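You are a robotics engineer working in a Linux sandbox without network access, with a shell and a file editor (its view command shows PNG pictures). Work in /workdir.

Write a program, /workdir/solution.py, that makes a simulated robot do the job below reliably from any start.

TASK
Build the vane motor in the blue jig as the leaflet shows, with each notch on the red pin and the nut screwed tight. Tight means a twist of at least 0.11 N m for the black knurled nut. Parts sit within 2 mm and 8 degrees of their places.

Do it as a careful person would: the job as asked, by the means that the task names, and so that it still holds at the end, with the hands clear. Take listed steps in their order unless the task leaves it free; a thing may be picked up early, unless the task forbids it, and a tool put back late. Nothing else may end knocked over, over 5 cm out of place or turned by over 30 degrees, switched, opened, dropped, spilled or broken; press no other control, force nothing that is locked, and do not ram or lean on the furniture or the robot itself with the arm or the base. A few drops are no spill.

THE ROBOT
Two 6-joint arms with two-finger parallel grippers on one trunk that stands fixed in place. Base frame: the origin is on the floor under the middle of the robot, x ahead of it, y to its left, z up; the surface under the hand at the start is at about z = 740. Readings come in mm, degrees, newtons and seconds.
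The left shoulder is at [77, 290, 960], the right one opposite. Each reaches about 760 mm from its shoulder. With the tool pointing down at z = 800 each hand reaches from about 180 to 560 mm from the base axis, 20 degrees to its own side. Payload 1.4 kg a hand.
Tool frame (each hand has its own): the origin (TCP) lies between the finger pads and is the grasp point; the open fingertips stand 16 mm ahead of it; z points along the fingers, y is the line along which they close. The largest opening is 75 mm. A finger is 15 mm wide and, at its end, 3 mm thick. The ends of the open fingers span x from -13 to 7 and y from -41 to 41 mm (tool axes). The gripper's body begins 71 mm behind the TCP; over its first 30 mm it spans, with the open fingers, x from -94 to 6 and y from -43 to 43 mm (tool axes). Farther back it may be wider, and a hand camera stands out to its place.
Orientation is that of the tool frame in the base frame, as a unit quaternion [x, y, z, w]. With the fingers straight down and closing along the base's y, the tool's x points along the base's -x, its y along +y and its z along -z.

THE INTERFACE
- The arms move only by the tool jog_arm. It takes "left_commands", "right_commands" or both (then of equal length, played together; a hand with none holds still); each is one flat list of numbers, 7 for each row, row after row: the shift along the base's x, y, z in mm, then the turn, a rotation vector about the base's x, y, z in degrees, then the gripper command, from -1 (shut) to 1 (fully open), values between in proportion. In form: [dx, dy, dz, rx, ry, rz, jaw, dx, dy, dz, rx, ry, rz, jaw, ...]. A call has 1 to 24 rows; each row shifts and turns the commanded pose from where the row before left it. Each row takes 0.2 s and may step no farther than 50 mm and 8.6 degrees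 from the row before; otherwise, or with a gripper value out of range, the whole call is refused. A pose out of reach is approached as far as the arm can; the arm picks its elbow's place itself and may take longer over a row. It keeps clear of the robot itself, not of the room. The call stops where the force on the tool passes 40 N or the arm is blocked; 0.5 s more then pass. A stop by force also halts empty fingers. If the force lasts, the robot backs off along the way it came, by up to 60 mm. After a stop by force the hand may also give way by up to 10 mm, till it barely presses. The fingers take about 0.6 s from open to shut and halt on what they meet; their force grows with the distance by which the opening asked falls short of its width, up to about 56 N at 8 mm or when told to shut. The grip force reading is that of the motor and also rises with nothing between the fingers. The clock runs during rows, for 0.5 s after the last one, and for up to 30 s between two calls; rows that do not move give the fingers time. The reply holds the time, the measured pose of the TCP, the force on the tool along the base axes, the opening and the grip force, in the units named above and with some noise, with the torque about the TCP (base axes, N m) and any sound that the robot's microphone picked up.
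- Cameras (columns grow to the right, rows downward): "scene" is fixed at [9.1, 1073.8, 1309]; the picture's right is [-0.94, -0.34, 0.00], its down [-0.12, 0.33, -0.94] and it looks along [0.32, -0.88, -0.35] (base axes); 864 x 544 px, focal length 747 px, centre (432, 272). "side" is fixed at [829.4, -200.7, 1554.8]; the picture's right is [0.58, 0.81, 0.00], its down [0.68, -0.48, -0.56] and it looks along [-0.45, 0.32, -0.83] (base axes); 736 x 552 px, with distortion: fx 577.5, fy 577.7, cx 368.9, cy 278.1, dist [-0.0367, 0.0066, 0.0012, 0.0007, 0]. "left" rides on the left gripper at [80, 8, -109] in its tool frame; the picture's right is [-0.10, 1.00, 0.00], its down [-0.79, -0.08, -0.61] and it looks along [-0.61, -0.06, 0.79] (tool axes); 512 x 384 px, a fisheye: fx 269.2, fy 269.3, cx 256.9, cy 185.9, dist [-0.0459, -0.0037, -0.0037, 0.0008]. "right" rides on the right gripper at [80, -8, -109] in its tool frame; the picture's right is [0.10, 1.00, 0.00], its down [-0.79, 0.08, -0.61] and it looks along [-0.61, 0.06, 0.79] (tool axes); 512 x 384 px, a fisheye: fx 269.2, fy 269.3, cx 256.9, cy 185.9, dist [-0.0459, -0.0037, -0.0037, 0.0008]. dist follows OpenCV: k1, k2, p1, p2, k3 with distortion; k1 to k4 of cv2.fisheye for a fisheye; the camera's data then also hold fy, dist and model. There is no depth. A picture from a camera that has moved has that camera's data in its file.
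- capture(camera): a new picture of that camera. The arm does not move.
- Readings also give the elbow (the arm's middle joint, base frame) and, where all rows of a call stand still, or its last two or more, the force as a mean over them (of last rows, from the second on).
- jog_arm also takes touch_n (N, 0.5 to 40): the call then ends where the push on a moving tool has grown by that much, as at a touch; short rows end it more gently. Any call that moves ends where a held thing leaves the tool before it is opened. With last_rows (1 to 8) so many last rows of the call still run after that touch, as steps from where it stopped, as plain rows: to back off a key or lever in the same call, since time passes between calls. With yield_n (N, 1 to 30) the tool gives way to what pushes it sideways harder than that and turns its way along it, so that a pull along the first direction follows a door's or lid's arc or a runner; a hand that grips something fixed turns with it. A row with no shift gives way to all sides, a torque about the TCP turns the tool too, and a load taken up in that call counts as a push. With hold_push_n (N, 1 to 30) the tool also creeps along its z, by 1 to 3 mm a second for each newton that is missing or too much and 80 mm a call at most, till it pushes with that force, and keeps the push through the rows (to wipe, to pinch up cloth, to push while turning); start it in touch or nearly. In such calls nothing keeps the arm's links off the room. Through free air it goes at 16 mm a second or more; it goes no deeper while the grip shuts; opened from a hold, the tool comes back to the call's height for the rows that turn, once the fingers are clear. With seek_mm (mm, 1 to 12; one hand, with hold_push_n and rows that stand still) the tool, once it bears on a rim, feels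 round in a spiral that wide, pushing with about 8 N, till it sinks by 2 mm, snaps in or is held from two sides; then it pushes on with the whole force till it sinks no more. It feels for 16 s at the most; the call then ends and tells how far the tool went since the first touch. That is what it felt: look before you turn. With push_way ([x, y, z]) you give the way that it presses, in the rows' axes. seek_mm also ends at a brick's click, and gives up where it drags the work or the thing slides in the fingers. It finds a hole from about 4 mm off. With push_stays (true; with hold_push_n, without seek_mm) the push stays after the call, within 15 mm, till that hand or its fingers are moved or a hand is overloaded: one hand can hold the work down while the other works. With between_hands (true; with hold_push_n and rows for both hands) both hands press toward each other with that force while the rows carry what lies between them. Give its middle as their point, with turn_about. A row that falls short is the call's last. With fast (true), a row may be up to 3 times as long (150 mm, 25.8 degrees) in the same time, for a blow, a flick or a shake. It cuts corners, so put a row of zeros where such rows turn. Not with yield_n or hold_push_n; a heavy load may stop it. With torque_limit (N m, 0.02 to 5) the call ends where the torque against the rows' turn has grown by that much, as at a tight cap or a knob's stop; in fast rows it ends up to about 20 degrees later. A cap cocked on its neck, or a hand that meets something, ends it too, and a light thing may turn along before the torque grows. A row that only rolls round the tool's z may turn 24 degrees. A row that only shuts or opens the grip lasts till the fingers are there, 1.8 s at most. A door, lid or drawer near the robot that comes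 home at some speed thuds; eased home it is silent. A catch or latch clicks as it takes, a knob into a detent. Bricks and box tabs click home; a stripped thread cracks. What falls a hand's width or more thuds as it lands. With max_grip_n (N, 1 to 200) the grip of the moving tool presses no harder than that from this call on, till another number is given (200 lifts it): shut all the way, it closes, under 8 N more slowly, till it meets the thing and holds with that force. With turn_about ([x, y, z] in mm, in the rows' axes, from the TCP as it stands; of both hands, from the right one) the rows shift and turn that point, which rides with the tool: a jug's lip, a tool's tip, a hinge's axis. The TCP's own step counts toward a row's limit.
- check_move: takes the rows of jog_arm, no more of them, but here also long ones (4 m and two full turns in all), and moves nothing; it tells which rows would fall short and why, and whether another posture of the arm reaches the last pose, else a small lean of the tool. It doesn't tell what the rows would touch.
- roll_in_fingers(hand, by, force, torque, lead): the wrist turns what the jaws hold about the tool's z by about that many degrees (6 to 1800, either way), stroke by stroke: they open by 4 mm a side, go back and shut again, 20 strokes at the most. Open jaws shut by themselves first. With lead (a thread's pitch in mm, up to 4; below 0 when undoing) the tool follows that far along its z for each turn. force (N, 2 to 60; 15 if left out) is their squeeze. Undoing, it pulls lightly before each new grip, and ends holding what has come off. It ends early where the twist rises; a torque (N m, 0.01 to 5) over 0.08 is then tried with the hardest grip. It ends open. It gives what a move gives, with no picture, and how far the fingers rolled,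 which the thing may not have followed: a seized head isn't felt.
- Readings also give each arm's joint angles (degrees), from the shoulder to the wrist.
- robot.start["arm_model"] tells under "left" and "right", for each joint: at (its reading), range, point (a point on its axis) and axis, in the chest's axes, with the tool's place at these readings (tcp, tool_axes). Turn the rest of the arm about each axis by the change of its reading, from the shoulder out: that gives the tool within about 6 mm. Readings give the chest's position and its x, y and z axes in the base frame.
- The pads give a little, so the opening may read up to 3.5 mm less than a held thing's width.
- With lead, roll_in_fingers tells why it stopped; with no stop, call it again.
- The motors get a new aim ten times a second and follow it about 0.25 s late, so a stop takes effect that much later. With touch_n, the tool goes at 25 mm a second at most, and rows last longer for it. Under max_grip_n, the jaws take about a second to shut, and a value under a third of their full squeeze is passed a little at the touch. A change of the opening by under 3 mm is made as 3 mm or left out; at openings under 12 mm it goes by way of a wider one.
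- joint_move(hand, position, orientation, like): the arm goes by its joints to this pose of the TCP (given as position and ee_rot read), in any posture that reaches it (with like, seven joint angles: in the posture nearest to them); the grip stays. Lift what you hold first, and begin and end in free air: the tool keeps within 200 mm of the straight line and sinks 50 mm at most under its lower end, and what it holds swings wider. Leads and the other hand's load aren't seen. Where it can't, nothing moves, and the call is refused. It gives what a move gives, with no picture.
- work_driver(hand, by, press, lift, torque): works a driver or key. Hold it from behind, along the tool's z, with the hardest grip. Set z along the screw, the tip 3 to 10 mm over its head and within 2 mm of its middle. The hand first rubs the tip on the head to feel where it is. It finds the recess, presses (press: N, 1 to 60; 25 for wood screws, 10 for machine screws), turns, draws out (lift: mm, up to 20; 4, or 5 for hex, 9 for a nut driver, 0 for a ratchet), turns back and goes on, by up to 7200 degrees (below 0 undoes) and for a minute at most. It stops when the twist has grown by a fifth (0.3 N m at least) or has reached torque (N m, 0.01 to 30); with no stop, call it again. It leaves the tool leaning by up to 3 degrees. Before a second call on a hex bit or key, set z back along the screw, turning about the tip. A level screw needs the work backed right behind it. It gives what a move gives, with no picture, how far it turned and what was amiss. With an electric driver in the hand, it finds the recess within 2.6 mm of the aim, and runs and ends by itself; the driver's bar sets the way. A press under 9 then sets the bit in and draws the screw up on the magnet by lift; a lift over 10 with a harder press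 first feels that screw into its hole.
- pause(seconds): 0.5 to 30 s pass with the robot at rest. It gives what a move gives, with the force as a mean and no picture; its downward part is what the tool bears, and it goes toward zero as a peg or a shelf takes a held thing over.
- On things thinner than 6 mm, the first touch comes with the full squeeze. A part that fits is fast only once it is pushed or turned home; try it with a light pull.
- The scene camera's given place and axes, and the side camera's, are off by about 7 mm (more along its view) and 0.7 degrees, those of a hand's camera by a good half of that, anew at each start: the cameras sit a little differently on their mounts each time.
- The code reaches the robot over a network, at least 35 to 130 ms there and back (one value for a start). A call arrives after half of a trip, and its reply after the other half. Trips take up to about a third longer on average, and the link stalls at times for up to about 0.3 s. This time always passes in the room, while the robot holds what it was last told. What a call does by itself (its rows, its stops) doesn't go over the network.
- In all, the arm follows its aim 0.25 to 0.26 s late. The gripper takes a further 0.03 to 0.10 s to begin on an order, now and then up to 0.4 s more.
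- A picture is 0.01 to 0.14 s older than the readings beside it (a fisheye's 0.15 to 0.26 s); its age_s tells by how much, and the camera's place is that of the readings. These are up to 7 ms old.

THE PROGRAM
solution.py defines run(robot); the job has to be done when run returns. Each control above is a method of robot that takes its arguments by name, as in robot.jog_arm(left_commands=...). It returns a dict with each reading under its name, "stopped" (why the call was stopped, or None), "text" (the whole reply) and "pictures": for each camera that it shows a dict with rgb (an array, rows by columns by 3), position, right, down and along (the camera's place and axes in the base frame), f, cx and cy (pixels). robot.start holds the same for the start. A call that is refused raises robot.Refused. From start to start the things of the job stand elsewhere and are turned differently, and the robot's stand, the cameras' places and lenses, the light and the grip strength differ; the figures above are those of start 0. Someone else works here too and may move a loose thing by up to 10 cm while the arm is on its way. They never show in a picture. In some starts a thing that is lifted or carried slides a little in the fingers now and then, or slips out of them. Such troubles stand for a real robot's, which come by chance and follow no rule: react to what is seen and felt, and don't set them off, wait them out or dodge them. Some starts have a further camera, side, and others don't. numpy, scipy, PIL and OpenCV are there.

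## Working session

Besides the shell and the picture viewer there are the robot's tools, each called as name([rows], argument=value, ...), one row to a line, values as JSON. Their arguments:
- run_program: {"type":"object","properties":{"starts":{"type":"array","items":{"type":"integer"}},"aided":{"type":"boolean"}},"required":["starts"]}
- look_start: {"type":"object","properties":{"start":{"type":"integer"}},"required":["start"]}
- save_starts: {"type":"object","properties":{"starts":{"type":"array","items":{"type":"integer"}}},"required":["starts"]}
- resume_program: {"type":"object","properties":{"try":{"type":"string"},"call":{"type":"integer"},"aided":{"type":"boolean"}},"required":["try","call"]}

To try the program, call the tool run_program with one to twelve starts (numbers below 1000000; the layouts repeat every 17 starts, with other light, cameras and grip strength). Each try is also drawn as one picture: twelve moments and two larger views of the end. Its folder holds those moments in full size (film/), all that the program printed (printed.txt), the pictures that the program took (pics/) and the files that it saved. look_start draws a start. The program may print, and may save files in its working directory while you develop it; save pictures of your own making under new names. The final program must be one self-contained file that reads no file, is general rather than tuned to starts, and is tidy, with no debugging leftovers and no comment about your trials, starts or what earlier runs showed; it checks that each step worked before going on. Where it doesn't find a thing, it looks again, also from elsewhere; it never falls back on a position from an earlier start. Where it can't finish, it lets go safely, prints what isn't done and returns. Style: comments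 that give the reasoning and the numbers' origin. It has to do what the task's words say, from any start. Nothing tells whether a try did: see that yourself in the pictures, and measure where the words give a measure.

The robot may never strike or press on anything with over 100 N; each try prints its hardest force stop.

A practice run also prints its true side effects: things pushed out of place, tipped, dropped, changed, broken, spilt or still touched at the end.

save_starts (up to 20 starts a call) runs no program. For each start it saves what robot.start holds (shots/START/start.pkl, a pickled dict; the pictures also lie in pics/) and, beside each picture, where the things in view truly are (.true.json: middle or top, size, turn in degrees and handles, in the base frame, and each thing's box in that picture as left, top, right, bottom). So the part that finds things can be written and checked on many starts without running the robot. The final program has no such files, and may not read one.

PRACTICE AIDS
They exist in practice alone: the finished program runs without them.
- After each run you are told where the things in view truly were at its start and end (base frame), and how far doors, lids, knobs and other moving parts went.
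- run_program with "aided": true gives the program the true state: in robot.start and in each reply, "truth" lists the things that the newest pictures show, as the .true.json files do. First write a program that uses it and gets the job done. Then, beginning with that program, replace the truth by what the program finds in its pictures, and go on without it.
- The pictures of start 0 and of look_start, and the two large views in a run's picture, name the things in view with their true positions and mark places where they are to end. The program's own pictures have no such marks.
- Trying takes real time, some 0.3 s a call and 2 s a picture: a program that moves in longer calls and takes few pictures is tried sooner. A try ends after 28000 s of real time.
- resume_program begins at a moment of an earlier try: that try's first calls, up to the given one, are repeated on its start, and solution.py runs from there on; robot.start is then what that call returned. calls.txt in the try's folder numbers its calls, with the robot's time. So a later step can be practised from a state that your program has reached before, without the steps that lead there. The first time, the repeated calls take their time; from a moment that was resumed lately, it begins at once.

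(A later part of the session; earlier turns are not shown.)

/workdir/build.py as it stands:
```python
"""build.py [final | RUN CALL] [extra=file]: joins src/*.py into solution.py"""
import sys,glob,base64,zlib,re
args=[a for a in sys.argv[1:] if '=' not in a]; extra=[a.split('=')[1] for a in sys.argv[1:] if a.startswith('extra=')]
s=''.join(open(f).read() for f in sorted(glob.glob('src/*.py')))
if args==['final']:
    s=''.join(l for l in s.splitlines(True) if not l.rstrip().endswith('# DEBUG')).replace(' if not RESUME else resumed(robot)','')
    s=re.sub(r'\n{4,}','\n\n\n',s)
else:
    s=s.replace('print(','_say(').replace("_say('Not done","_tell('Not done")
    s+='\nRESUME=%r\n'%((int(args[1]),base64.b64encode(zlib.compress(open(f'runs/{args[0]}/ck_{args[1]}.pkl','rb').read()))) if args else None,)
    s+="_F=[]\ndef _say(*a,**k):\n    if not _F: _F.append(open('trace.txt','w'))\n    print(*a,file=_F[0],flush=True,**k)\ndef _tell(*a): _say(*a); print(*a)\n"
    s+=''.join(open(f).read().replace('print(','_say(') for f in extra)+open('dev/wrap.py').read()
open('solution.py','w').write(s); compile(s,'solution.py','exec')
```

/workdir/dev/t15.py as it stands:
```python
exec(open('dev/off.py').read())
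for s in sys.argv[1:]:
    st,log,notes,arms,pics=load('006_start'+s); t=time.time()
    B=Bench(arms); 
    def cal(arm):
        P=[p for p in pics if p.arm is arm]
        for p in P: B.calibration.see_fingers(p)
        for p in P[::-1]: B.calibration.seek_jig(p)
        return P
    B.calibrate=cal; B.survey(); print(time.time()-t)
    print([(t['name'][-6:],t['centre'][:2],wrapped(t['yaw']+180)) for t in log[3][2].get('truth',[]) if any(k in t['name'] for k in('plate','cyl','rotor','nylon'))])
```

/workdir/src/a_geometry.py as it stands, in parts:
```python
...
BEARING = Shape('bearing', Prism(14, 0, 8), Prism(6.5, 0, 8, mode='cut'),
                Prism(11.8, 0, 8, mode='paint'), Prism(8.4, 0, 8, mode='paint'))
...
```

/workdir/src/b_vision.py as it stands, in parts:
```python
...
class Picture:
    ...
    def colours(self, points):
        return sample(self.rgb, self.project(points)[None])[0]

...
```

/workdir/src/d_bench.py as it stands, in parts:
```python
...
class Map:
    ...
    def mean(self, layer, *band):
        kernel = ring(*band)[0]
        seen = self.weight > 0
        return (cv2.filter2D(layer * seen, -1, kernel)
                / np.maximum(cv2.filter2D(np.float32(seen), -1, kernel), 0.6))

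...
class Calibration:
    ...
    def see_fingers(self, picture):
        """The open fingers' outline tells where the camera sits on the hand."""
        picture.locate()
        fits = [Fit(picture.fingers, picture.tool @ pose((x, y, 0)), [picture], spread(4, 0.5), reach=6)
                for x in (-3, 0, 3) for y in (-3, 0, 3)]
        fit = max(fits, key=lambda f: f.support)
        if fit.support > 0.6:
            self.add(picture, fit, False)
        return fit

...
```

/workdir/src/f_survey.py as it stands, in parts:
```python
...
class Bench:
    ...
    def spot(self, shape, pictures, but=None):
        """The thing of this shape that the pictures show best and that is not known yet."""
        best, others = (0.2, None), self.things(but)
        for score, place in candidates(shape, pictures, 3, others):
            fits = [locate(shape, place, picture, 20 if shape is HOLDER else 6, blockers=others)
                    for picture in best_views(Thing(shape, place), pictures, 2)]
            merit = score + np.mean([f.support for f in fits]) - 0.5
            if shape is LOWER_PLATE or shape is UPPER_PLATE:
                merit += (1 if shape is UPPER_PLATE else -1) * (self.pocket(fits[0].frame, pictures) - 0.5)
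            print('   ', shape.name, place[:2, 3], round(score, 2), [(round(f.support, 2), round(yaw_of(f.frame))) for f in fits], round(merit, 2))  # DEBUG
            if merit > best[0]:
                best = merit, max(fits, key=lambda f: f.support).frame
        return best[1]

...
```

View /workdir/start0/pics/000_side.png

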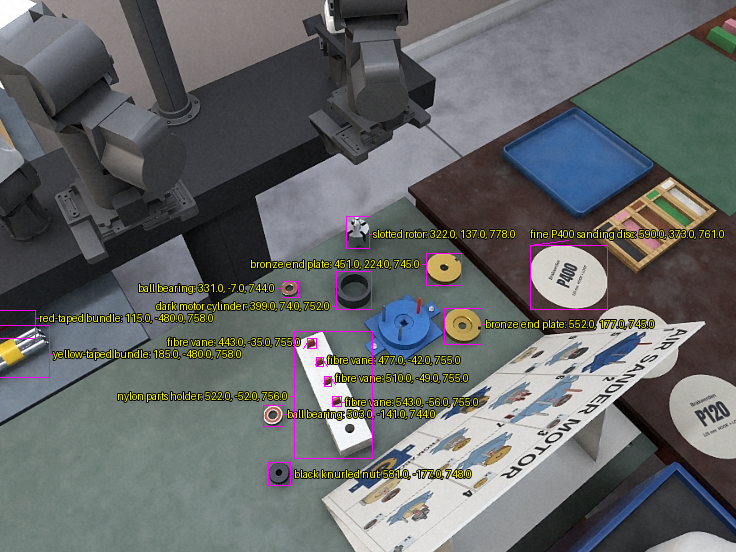

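```bash
cd /workdir && (timeout 280 python3 dev/t15.py 0 1 2 > /tmp/a.txt 2>&1 &) ; timeout 280 python3 dev/t15.py 4 10 12 > /tmp/b.txt 2>&1; sleep 5; cat /tmp/a.txt /tmp/b.txt
```

```text
    holder [503.5 -47. ] 0.4 [(np.float64(0.97), -11), (np.float64(0.92), -11)] 0.84
    holder [ 715.  -120.5] 0.25 [(np.float64(0.56), -179), (np.float64(0.75), -2)] 0.4
    holder [434.5 -33.5] 0.24 [(np.float64(0.6), 169), (np.float64(0.65), 169)] 0.37
    lower plate [440.5 229. ] 0.59 [(np.float64(0.93), 87), (np.float64(0.94), 90)] 1.44
    lower plate [541. 181.] 0.42 [(np.float64(0.82), 42), (np.float64(0.86), 42)] 0.7
    lower plate [227.5 227.5] 0.17 [(np.float64(0.45), 129), (np.float64(0.52), -108)] 0.32
    upper plate [541. 181.] 0.42 [(np.float64(0.84), 45), (np.float64(0.86), 45)] 0.82
    upper plate [227.5 227.5] 0.17 [(np.float64(0.47), -123), (np.float64(0.54), -144)] 0.08
    upper plate [287.5 302.5] 0.11 [(np.float64(0.31), 102), (np.float64(0.45), 9)] -0.37
    bearing [322.  -5.] 0.79 [(np.float64(0.5), 0), (np.float64(0.64), 0)] 0.86
    bearing [ 494.5 -135.5] 0.78 [(np.float64(0.71), 0), (np.float64(0.78), 0)] 1.03
    bearing [461.5  44.5] 0.25 [(np.float64(0.15), 0), (np.float64(0.38), 0)] 0.02
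    bearing [322.  -5.] 0.79 [(np.float64(0.5), 0), (np.float64(0.64), 0)] 0.86
    bearing [461.5  44.5] 0.25 [(np.float64(0.15), 0), (np.float64(0.38), 0)] 0.02
    bearing [514.   44.5] 0.2 [(np.float64(0.0), 0), (np.float64(0.44), 0)] -0.08
    cylinder [389.5  77.5] 0.77 [(np.float64(0.98), -110), (np.float64(0.98), -108)] 1.25
    cylinder [ 553. -164.] 0.29 [(np.float64(0.47), -21), (np.float64(0.38), 57)] 0.21
    cylinder [ 638.5 -119. ] 0.27 [(np.float64(0.38), 105), (np.float64(0.57), 135)] 0.24
    rotor [311.5 140.5] 0.79 [(np.float64(0.85), 3), (np.float64(0.85), 3)] 1.14
    rotor [170.5 202. ] 0.33 [(np.float64(0.33), 63), (np.float64(0.63), -1)] 0.31
    rotor [ 179.5 -185. ] 0.31 [(np.float64(0.46), 44), (np.float64(0.21), 0)] 0.14
    nut [ 571. -170.] 0.59 [(np.float64(0.89), 0), (np.float64(0.93), 0)] 1.0
    nut [ 166. -149.] 0.28 [(np.float64(0.48), 0), (np.float64(0.57), 0)] 0.31
    nut [ 182.5 -366.5] 0.28 [(np.float64(0.62), 0), (np.float64(0.45), 0)] 0.31
30.144497394561768
[(' plate', [451.0, 224.0], 89.0), (' plate', [552.0, 177.0], 39.0), ('linder', [399.0, 74.0], -111.0), (' rotor', [322.0, 137.0], 2.0)]
    holder [514.  -27.5] 0.41 [(np.float64(0.98), -1), (np.float64(0.91), -1)] 0.85
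    holder [443.5 -26. ] 0.34 [(np.float64(0.44), 179), (np.float64(0.58), -1)] 0.35
    holder [584.5 -29. ] 0.18 [(np.float64(0.52), -2), (np.float64(0.49), -3)] 0.19
    lower plate [586. 163.] 0.75 [(np.float64(0.85), 162), (np.float64(0.85), 159)] 0.96
    lower plate [358. 229.] 0.56 [(np.float64(0.95), 90), (np.float64(0.94), 90)] 1.49
    lower plate [251.5 232. ] 0.14 [(np.float64(0.29), 54), (np.float64(0.4), 102)] 0.25
    upper plate [586. 163.] 0.75 [(np.float64(0.89), 162), (np.float64(0.9), 159)] 1.3
    upper plate [251.5 232. ] 0.14 [(np.float64(0.42), -138), (np.float64(0.43), 99)] -0.11
    bearing [ 455.5 -167. ] 0.79 [(np.float64(0.0), 0), (np.float64(0.75), 0)] 0.66
    bearing [322. -98.] 0.77 [(np.float64(0.0), 0), (np.float64(0.4), 0)] 0.47
    bearing [473.5  46. ] 0.21 [(np.float64(0.18), 0), (np.float64(0.29), 0)] -0.06
    bearing [322. -98.] 0.77 [(np.float64(0.0), 0), (np.float64(0.4), 0)] 0.47
    bearing [473.5  46. ] 0.21 [(np.float64(0.18), 0), (np.float64(0.29), 0)] -0.06
    bearing [524.5  44.5] 0.18 [(np.float64(0.0), 0), (np.float64(0.22), 0)] -0.21
    cylinder [395.5  95.5] 0.69 [(np.float64(0.97), 125), (np.float64(0.96), 131)] 1.16
    cylinder [484. 202.] 0.31 [(np.float64(0.25), -53), (np.float64(0.22), 5)] 0.05
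    cylinder [658.  209.5] 0.23 [(np.float64(0.41), -140), (np.float64(0.5), 78)] 0.18
    rotor [ 580.  -123.5] 0.59 [(np.float64(0.84), 1), (np.float64(0.89), 5)] 0.95
    rotor [ 184.  -339.5] 0.28 [(np.float64(0.65), 59), (np.float64(0.67), 15)] 0.44
    rotor [517.  -51.5] 0.25 [(np.float64(0.45), 64), (np.float64(0.41), 30)] 0.18
    nut [494.5 196. ] 0.62 [(np.float64(0.82), 0), (np.float64(0.85), 0)] 0.96
    nut [203.5 -44. ] 0.24 [(np.float64(0.4), 0), (np.float64(0.24), 0)] 0.07
    nut [173.5 116.5] 0.24 [(np.float64(0.39), 0), (np.float64(0.42), 0)] 0.14
31.33582377433777
[(' plate', [358.0, 225.0], 94.0), (' plate', [586.0, 159.0], 163.0), ('linder', [395.0, 93.0], 127.0), (' rotor', [578.0, -128.0], -179.0), ('holder', [503.0, -29.0], -91.0)]
    holder [ 482.5 -201.5] 0.58 [(np.float64(0.98), -19), (np.float64(0.98), -19)] 1.07
    holder [ 413.5 -174.5] 0.56 [(np.float64(0.8), -19), (np.float64(0.63), -19)] 0.78
    holder [ 700.  -156.5] 0.26 [(np.float64(0.58), 175), (np.float64(0.4), 148)] 0.25
    lower plate [446.5  65.5] 0.76 [(np.float64(0.95), 93), (np.float64(0.92), 96)] 1.6
    lower plate [583.   92.5] 0.74 [(np.float64(0.89), 174), (np.float64(0.92), 180)] 1.21
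    lower plate [241.  167.5] 0.14 [(np.float64(0.4), 165), (np.float64(0.55), 150)] 0.31
    upper plate [583.   92.5] 0.74 [(np.float64(0.83), 174), (np.float64(0.86), 171)] 1.04
    upper plate [241.  167.5] 0.14 [(np.float64(0.33), 57), (np.float64(0.47), 150)] 0.04
    upper plate [ 206.5 -339.5] 0.12 [(np.float64(0.48), 102), (np.float64(0.27), -36)] -0.38
    bearing [358. -83.] 0.77 [(np.float64(0.55), 0), (np.float64(0.0), 0)] 0.54
    bearing [593.5 -93.5] 0.63 [(np.float64(0.77), 0), (np.float64(0.78), 0)] 0.91
    bearing [ 203.5 -356. ] 0.25 [(np.float64(0.09), 0), (np.float64(0.7), 0)] 0.15
    bearing [358. -83.] 0.77 [(np.float64(0.55), 0), (np.float64(0.0), 0)] 0.54
    bearing [ 203.5 -356. ] 0.25 [(np.float64(0.09), 0), (np.float64(0.7), 0)] 0.15
    bearing [206.5 185.5] 0.2 [(np.float64(0.0), 0), (np.float64(0.72), 0)] 0.06
    cylinder [559.  10.] 0.47 [(np.float64(0.86), -91), (np.float64(0.94), -149)] 0.87
    cylinder [646.   41.5] 0.29 [(np.float64(0.38), 63), (np.float64(0.6), -125)] 0.29
    cylinder [ 464.5 -287. ] 0.28 [(np.float64(0.42), -27), (np.float64(0.5), 141)] 0.23
    rotor [368.5   1. ] 0.76 [(np.float64(0.85), -2), (np.float64(0.92), -2)] 1.15
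    rotor [170.5  89.5] 0.28 [(np.float64(0.33), 13), (np.float64(0.67), 44)] 0.28
    rotor [ 359.5 -170. ] 0.28 [(np.float64(0.51), 3), (np.float64(0.48), 31)] 0.28
    nut [ 473.5 -299. ] 0.53 [(np.float64(0.87), 0), (np.float64(0.88), 0)] 0.91
    nut [ 461.5 -281. ] 0.26 [(np.float64(0.5), 0), (np.float64(0.63), 0)] 0.32
    nut [ 158.5 -161. ] 0.24 [(np.float64(0.47), 0), (np.float64(0.47), 0)] 0.21
29.19329571723938
[(' plate', [458.0, 66.0], 95.0), (' plate', [595.0, 93.0], 175.0), ('linder', [571.0, 9.0], -131.0), (' rotor', [380.0, 1.0], -2.0), ('holder', [475.0, -194.0], -109.0)]
    holder [338.5 -24.5] 0.66 [(np.float64(0.93), -6), (np.float64(0.99), -6)] 1.12
    holder [268.  -18.5] 0.34 [(np.float64(0.69), 174), (np.float64(0.7), 174)] 0.54
    holder [ 569.5 -177.5] 0.33 [(np.float64(0.55), -11), (np.float64(0.63), -2)] 0.41
    lower plate [316.  224.5] 0.62 [(np.float64(0.97), 105), (np.float64(0.96), 105)] 1.49
    lower plate [416.5 230.5] 0.58 [(np.float64(0.94), 84), (np.float64(0.85), 87)] 0.55
    lower plate [161.5 302.5] 0.13 [(np.float64(0.45), -147), (np.float64(0.45), -18)] 0.26
    upper plate [416.5 230.5] 0.58 [(np.float64(0.95), 87), (np.float64(0.95), 87)] 1.46
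    upper plate [161.5 302.5] 0.13 [(np.float64(0.41), -144), (np.float64(0.42), -21)] -0.12
    bearing [412.  149.5] 0.8 [(np.float64(0.0), 0), (np.float64(0.0), 0)] 0.3
    bearing [304. -95.] 0.7 [(np.float64(0.0), 0), (np.float64(0.29), 0)] 0.34
    bearing [ 508.  -156.5] 0.26 [(np.float64(0.4), 0), (np.float64(0.48), 0)] 0.2
    bearing [412.  149.5] 0.8 [(np.float64(0.0), 0), (np.float64(0.0), 0)] 0.3
    bearing [ 508.  -156.5] 0.26 [(np.float64(0.4), 0), (np.float64(0.48), 0)] 0.2
    bearing [505. 175.] 0.25 [(np.float64(0.68), 0), (np.float64(0.64), 0)] 0.41
    cylinder [173.5  17.5] 0.59 [(np.float64(0.98), 69), (np.float64(0.96), 72)] 1.06
    cylinder [490.  170.5] 0.27 [(np.float64(0.39), -18), (np.float64(0.48), 107)] 0.2
    cylinder [ 497.5 -165.5] 0.27 [(np.float64(0.38), 0), (np.float64(0.36), 99)] 0.14
    rotor [226. 112.] 0.6 [(np.float64(0.91), 68), (np.float64(0.71), 69)] 0.91
    rotor [ 493.  -162.5] 0.28 [(np.float64(0.26), 45), (np.float64(0.35), 0)] 0.08
    rotor [311.5 178. ] 0.27 [(np.float64(0.55), 59), (np.float64(0.5), -3)] 0.3
    nut [ 239.5 -113. ] 0.42 [(np.float64(0.82), 0), (np.float64(0.84), 0)] 0.75
    nut [503.5  38.5] 0.25 [(np.float64(0.55), 0), (np.float64(0.49), 0)] 0.27
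    nut [ 500.5 -131. ] 0.2 [(np.float64(0.45), 0), (np.float64(0.4), 0)] 0.13
31.88289999961853
[(' plate', [339.0, 217.0], 105.0), (' plate', [438.0, 221.0], 85.0), ('linder', [193.0, 15.0], 68.0), (' rotor', [246.0, 108.0], 157.0), ('holder', [347.0, -30.0], -97.0)]
    holder [ 434.5 -125. ] 0.51 [(np.float64(0.99), 9), (np.float64(0.98), 9)] 0.99
    holder [ 365.5 -137. ] 0.29 [(np.float64(0.8), -171), (np.float64(0.68), 10)] 0.53
    holder [ 503.5 -113. ] 0.24 [(np.float64(0.55), 9), (np.float64(0.54), 9)] 0.29
    lower plate [557.5 146.5] 0.46 [(np.float64(0.83), -138), (np.float64(0.86), -141)] 0.61
    lower plate [356.5 113.5] 0.44 [(np.float64(0.94), 96), (np.float64(0.96), 99)] 1.36
    lower plate [256.  197.5] 0.17 [(np.float64(0.49), -105), (np.float64(0.32), -180)] 0.4
    upper plate [557.5 146.5] 0.46 [(np.float64(0.86), -138), (np.float64(0.92), -141)] 1.05
    upper plate [256.  197.5] 0.17 [(np.float64(0.48), -108), (np.float64(0.31), 69)] -0.27
    upper plate [ 187. -293.] 0.15 [(np.float64(0.39), 93), (np.float64(0.25), -42)] -0.34
    bearing [584.5 -81.5] 0.65 [(np.float64(0.79), 0), (np.float64(0.78), 0)] 0.94
    bearing [ 364. -233.] 0.65 [(np.float64(0.0), 0), (np.float64(0.67), 0)] 0.48
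    bearing [ 209.5 -308. ] 0.23 [(np.float64(0.0), 0), (np.float64(0.58), 0)] 0.02
    bearing [ 364. -233.] 0.65 [(np.float64(0.0), 0), (np.float64(0.67), 0)] 0.48
    bearing [ 209.5 -308. ] 0.23 [(np.float64(0.0), 0), (np.float64(0.58), 0)] 0.02
    bearing [470.5 -59. ] 0.22 [(np.float64(0.4), 0), (np.float64(0.14), 0)] -0.02
    cylinder [421.   -6.5] 0.78 [(np.float64(0.98), 82), (np.float64(0.96), 82)] 1.25
    cylinder [641.5  89.5] 0.34 [(np.float64(0.42), 76), (np.float64(0.49), 130)] 0.29
    cylinder [ 646. -242.] 0.26 [(np.float64(0.45), 116), (np.float64(0.6), 140)] 0.29
    rotor [ 562. -188.] 0.65 [(np.float64(0.91), 4), (np.float64(0.9), 17)] 1.05
    rotor [ 178. -254.] 0.29 [(np.float64(0.33), 44), (np.float64(0.32), 30)] 0.12
    rotor [ 179.5 -200. ] 0.29 [(np.float64(0.37), 60), (np.float64(0.59), 60)] 0.27
    nut [310. -35.] 0.61 [(np.float64(0.85), 0), (np.float64(0.85), 0)] 0.96
    nut [ 544.  -180.5] 0.28 [(np.float64(0.54), 0), (np.float64(0.47), 0)] 0.29
    nut [ 170.5 -105.5] 0.27 [(np.float64(0.5), 0), (np.float64(0.32), 0)] 0.18
29.65844488143921
[(' plate', [357.0, 114.0], 97.0), (' plate', [562.0, 148.0], -140.0), ('linder', [421.0, -5.0], 84.0), (' rotor', [561.0, -187.0], 4.0), ('holder', [420.0, -125.0], -81.0)]
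    holder [476.5  20.5] 0.41 [(np.float64(0.92), 6), (np.float64(0.96), 8)] 0.85
    holder [748. -65.] 0.31 [(np.float64(0.38), 178), (np.float64(0.7), 4)] 0.35
    holder [679. -50.] 0.18 [(np.float64(0.37), -89), (np.float64(0.53), -91)] 0.13
    lower plate [433. 169.] 0.63 [(np.float64(0.96), -63), (np.float64(0.86), -60)] 0.67
    lower plate [436.  281.5] 0.56 [(np.float64(0.93), 90), (np.float64(0.91), 87)] 1.15
    lower plate [277. 292.] 0.17 [(np.float64(0.54), -141), (np.float64(0.49), 144)] 0.38
    upper plate [433. 169.] 0.63 [(np.float64(0.95), -63), (np.float64(0.94), -60)] 1.45
    upper plate [277. 292.] 0.17 [(np.float64(0.51), -144), (np.float64(0.38), 51)] -0.02
    upper plate [244.  245.5] 0.14 [(np.float64(0.59), 87), (np.float64(0.32), 132)] -0.14
    bearing [382.  97.] 0.8 [(np.float64(0.0), 0), (np.float64(0.58), 0)] 0.59
    bearing [392.5 -83. ] 0.44 [(np.float64(0.29), 0), (np.float64(0.8), 0)] 0.48
    bearing [ 254.5 -386. ] 0.23 [(np.float64(0.3), 0), (np.float64(0.55), 0)] 0.15
    bearing [392.5 -83. ] 0.44 [(np.float64(0.29), 0), (np.float64(0.8), 0)] 0.48
    bearing [380.5  88. ] 0.25 [(np.float64(0.0), 0), (np.float64(0.5), 0)] 0.0
    bearing [ 254.5 -386. ] 0.23 [(np.float64(0.3), 0), (np.float64(0.55), 0)] 0.15
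    cylinder [617.5 190. ] 0.51 [(np.float64(0.92), -97), (np.float64(0.92), -115)] 0.93
    cylinder [608.5  46. ] 0.25 [(np.float64(0.65), 132), (np.float64(0.42), 156)] 0.28
    cylinder [379.  88.] 0.22 [(np.float64(0.49), -16), (np.float64(0.39), -3)] 0.16
    rotor [ 490. -164.] 0.56 [(np.float64(0.95), 63), (np.float64(0.91), 65)] 0.98
    rotor [586.  188.5] 0.37 [(np.float64(0.64), 75), (np.float64(0.63), 58)] 0.5
    rotor [ 232.  -309.5] 0.29 [(np.float64(0.56), 2), (np.float64(0.64), 77)] 0.39
    nut [629.5  43. ] 0.5 [(np.float64(0.93), 0), (np.float64(0.87), 0)] 0.9
    nut [589.  203.5] 0.27 [(np.float64(0.64), 0), (np.float64(0.53), 0)] 0.36
    nut [166.  161.5] 0.25 [(np.float64(0.55), 0), (np.float64(0.35), 0)] 0.2
27.634137630462646
[(' plate', [449.0, 272.0], 89.0), (' plate', [444.0, 162.0], -64.0), ('linder', [628.0, 179.0], -71.0), (' rotor', [485.0, -170.0], 151.0), ('holder', [471.0, 12.0], -85.0)]
```

```bash
cd /workdir && python3 - <<'E'
import re
s=open('src/f_survey.py').read()
s=s.replace("""            merit = score + np.mean([f.support for f in fits]) - 0.5
""","""            # From afar a bearing's rings blur into one another, but no other thing has their colours.
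            merit = score + (score if shape is BEARING else np.mean([f.support for f in fits])) - 0.5
""")
s=s.replace("""                best = merit, max(fits, key=lambda f: f.support).frame
""","""                fit = max(fits, key=lambda f: f.support)
                best = merit, fit.frame if fit.support > 0.6 else place
""")
open('src/f_survey.py','w').write(s)
E
python3 build.py
```

```text
(no output)
```

run_program(starts=[0,5], aided=true)

```text
start 0: the program ran to its end; ended at 940 s after 693 calls; force stops 0; side effects: vm vane2 is still touched; picture: runs/007_start0/film.png
truly, at the start (base frame, mm): ball bearing middle [503.0, -141.0, 744.0], turned -51.0 degrees; bronze end plate middle [451.0, 224.0, 745.0], turned -91.0 degrees; ball bearing middle [331.0, -7.0, 744.0], turned 112.0 degrees; bronze end plate middle [552.0, 177.0, 745.0], turned -141.0 degrees; dark motor cylinder middle [399.0, 74.0, 752.0], turned 69.0 degrees; slotted rotor middle [322.0, 137.0, 778.0], turned -178.0 degrees; fibre vane middle [543.0, -56.0, 755.0], turned -102.0 degrees; fibre vane middle [510.0, -49.0, 755.0], turned -102.0 degrees; fibre vane middle [477.0, -42.0, 755.0], turned -102.0 degrees; fibre vane middle [443.0, -35.0, 755.0], turned -102.0 degrees; black knurled nut middle [581.0, -177.0, 748.0], turned 7.0 degrees; nylon parts holder middle [522.0, -52.0, 756.0], turned 78.0 degrees; yellow-taped bundle middle [185.0, -480.0, 758.0], turned -179.0 degrees; fine P400 sanding disc middle [590.0, 373.0, 761.0], turned 115.0 degrees; red-taped bundle middle [115.0, -480.0, 758.0], turned -180.0 degrees
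truly, at the end (base frame, mm): ball bearing middle [503.0, -141.0, 744.0], turned -51.0 degrees; bronze end plate middle [500.0, 100.0, 769.0], turned -89.0 degrees; ball bearing middle [500.0, 100.0, 765.0], turned -166.0 degrees; bronze end plate middle [552.0, 177.0, 745.0], turned -141.0 degrees; dark motor cylinder middle [500.0, 99.0, 786.0], turned -90.0 degrees; slotted rotor middle [500.0, 100.0, 786.0], turned -90.0 degrees; fibre vane middle [541.0, -56.0, 756.0], turned -102.0 degrees; fibre vane middle [509.0, -49.0, 755.0], turned -102.0 degrees; fibre vane middle [503.0, 113.0, 816.0], turned -89.0 degrees; fibre vane middle [442.0, -35.0, 755.0], turned -102.0 degrees; black knurled nut middle [581.0, -177.0, 748.0], turned 7.0 degrees; nylon parts holder middle [520.0, -52.0, 756.0], turned 78.0 degrees; leaflet middle [738.0, 61.0, 873.0], turned -90.0 degrees; yellow-taped bundle middle [185.0, -480.0, 758.0], turned -179.0 degrees; fine P400 sanding disc middle [590.0, 373.0, 761.0], turned 115.0 degrees; red-taped bundle middle [115.0, -480.0, 758.0], turned -180.0 degrees
truly, parts that move: brown tube carton left bottom flap turns from 90 (shut) to 0 (open) degrees: 0 at the start, 0 to 0 on the way, 0 at the end; brown tube carton left wall turns from 90 (shut) to 0 (open) degrees: 2 at the start, 2 to 2 on the way, 2 at the end
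Not done: the vane does not go in
calls 693 cpu 89

start 5: the program ran to its end; ended at 203 s after 118 calls; force stops 0; side effects: none; picture: runs/007_start5/film.png
truly, at the start (base frame, mm): ball bearing middle [287.0, -116.0, 744.0], turned -13.0 degrees; bronze end plate middle [238.0, 113.0, 745.0], turned -105.0 degrees; ball bearing middle [279.0, -53.0, 744.0], turned 36.0 degrees; bronze end plate middle [324.0, 98.0, 745.0], turned 91.0 degrees; dark motor cylinder middle [466.0, 198.0, 752.0], turned 36.0 degrees; slotted rotor middle [460.0, -118.0, 778.0], turned -125.0 degrees; fibre vane middle [454.0, -11.0, 755.0], turned -76.0 degrees; fibre vane middle [421.0, -20.0, 755.0], turned -76.0 degrees; fibre vane middle [389.0, -28.0, 755.0], turned -76.0 degrees; fibre vane middle [356.0, -36.0, 755.0], turned -76.0 degrees; black knurled nut middle [421.0, -213.0, 748.0], turned -34.0 degrees; nylon parts holder middle [433.0, -17.0, 756.0], turned 104.0 degrees; fine P400 sanding disc middle [490.0, 373.0, 761.0], turned 115.0 degrees; leaflet middle [651.0, -18.0, 873.0], turned -89.0 degrees
truly, at the end (base frame, mm): ball bearing middle [287.0, -116.0, 744.0], turned -13.0 degrees; bronze end plate middle [238.0, 113.0, 745.0], turned -105.0 degrees; ball bearing middle [400.0, 100.0, 765.0], turned 121.0 degrees; bronze end plate middle [324.0, 98.0, 745.0], turned 91.0 degrees; dark motor cylinder middle [466.0, 198.0, 752.0], turned 36.0 degrees; slotted rotor middle [460.0, -118.0, 778.0], turned -125.0 degrees; fibre vane middle [454.0, -11.0, 755.0], turned -76.0 degrees; fibre vane middle [421.0, -20.0, 755.0], turned -76.0 degrees; fibre vane middle [389.0, -28.0, 755.0], turned -76.0 degrees; fibre vane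 middle [356.0, -36.0, 755.0], turned -76.0 degrees; black knurled nut middle [421.0, -213.0, 748.0], turned -34.0 degrees; nylon parts holder middle [433.0, -17.0, 756.0], turned 104.0 degrees; yellow-taped bundle middle [85.0, -480.0, 758.0], turned -179.0 degrees; red-taped bundle middle [15.0, -480.0, 758.0], turned -180.0 degrees; fine P400 sanding disc middle [490.0, 373.0, 761.0], turned 115.0 degrees; blue-taped bundle middle [-55.0, -480.0, 758.0], turned 179.0 degrees
Not done: the left arm fell short (None)
calls 118 cpu 50
```

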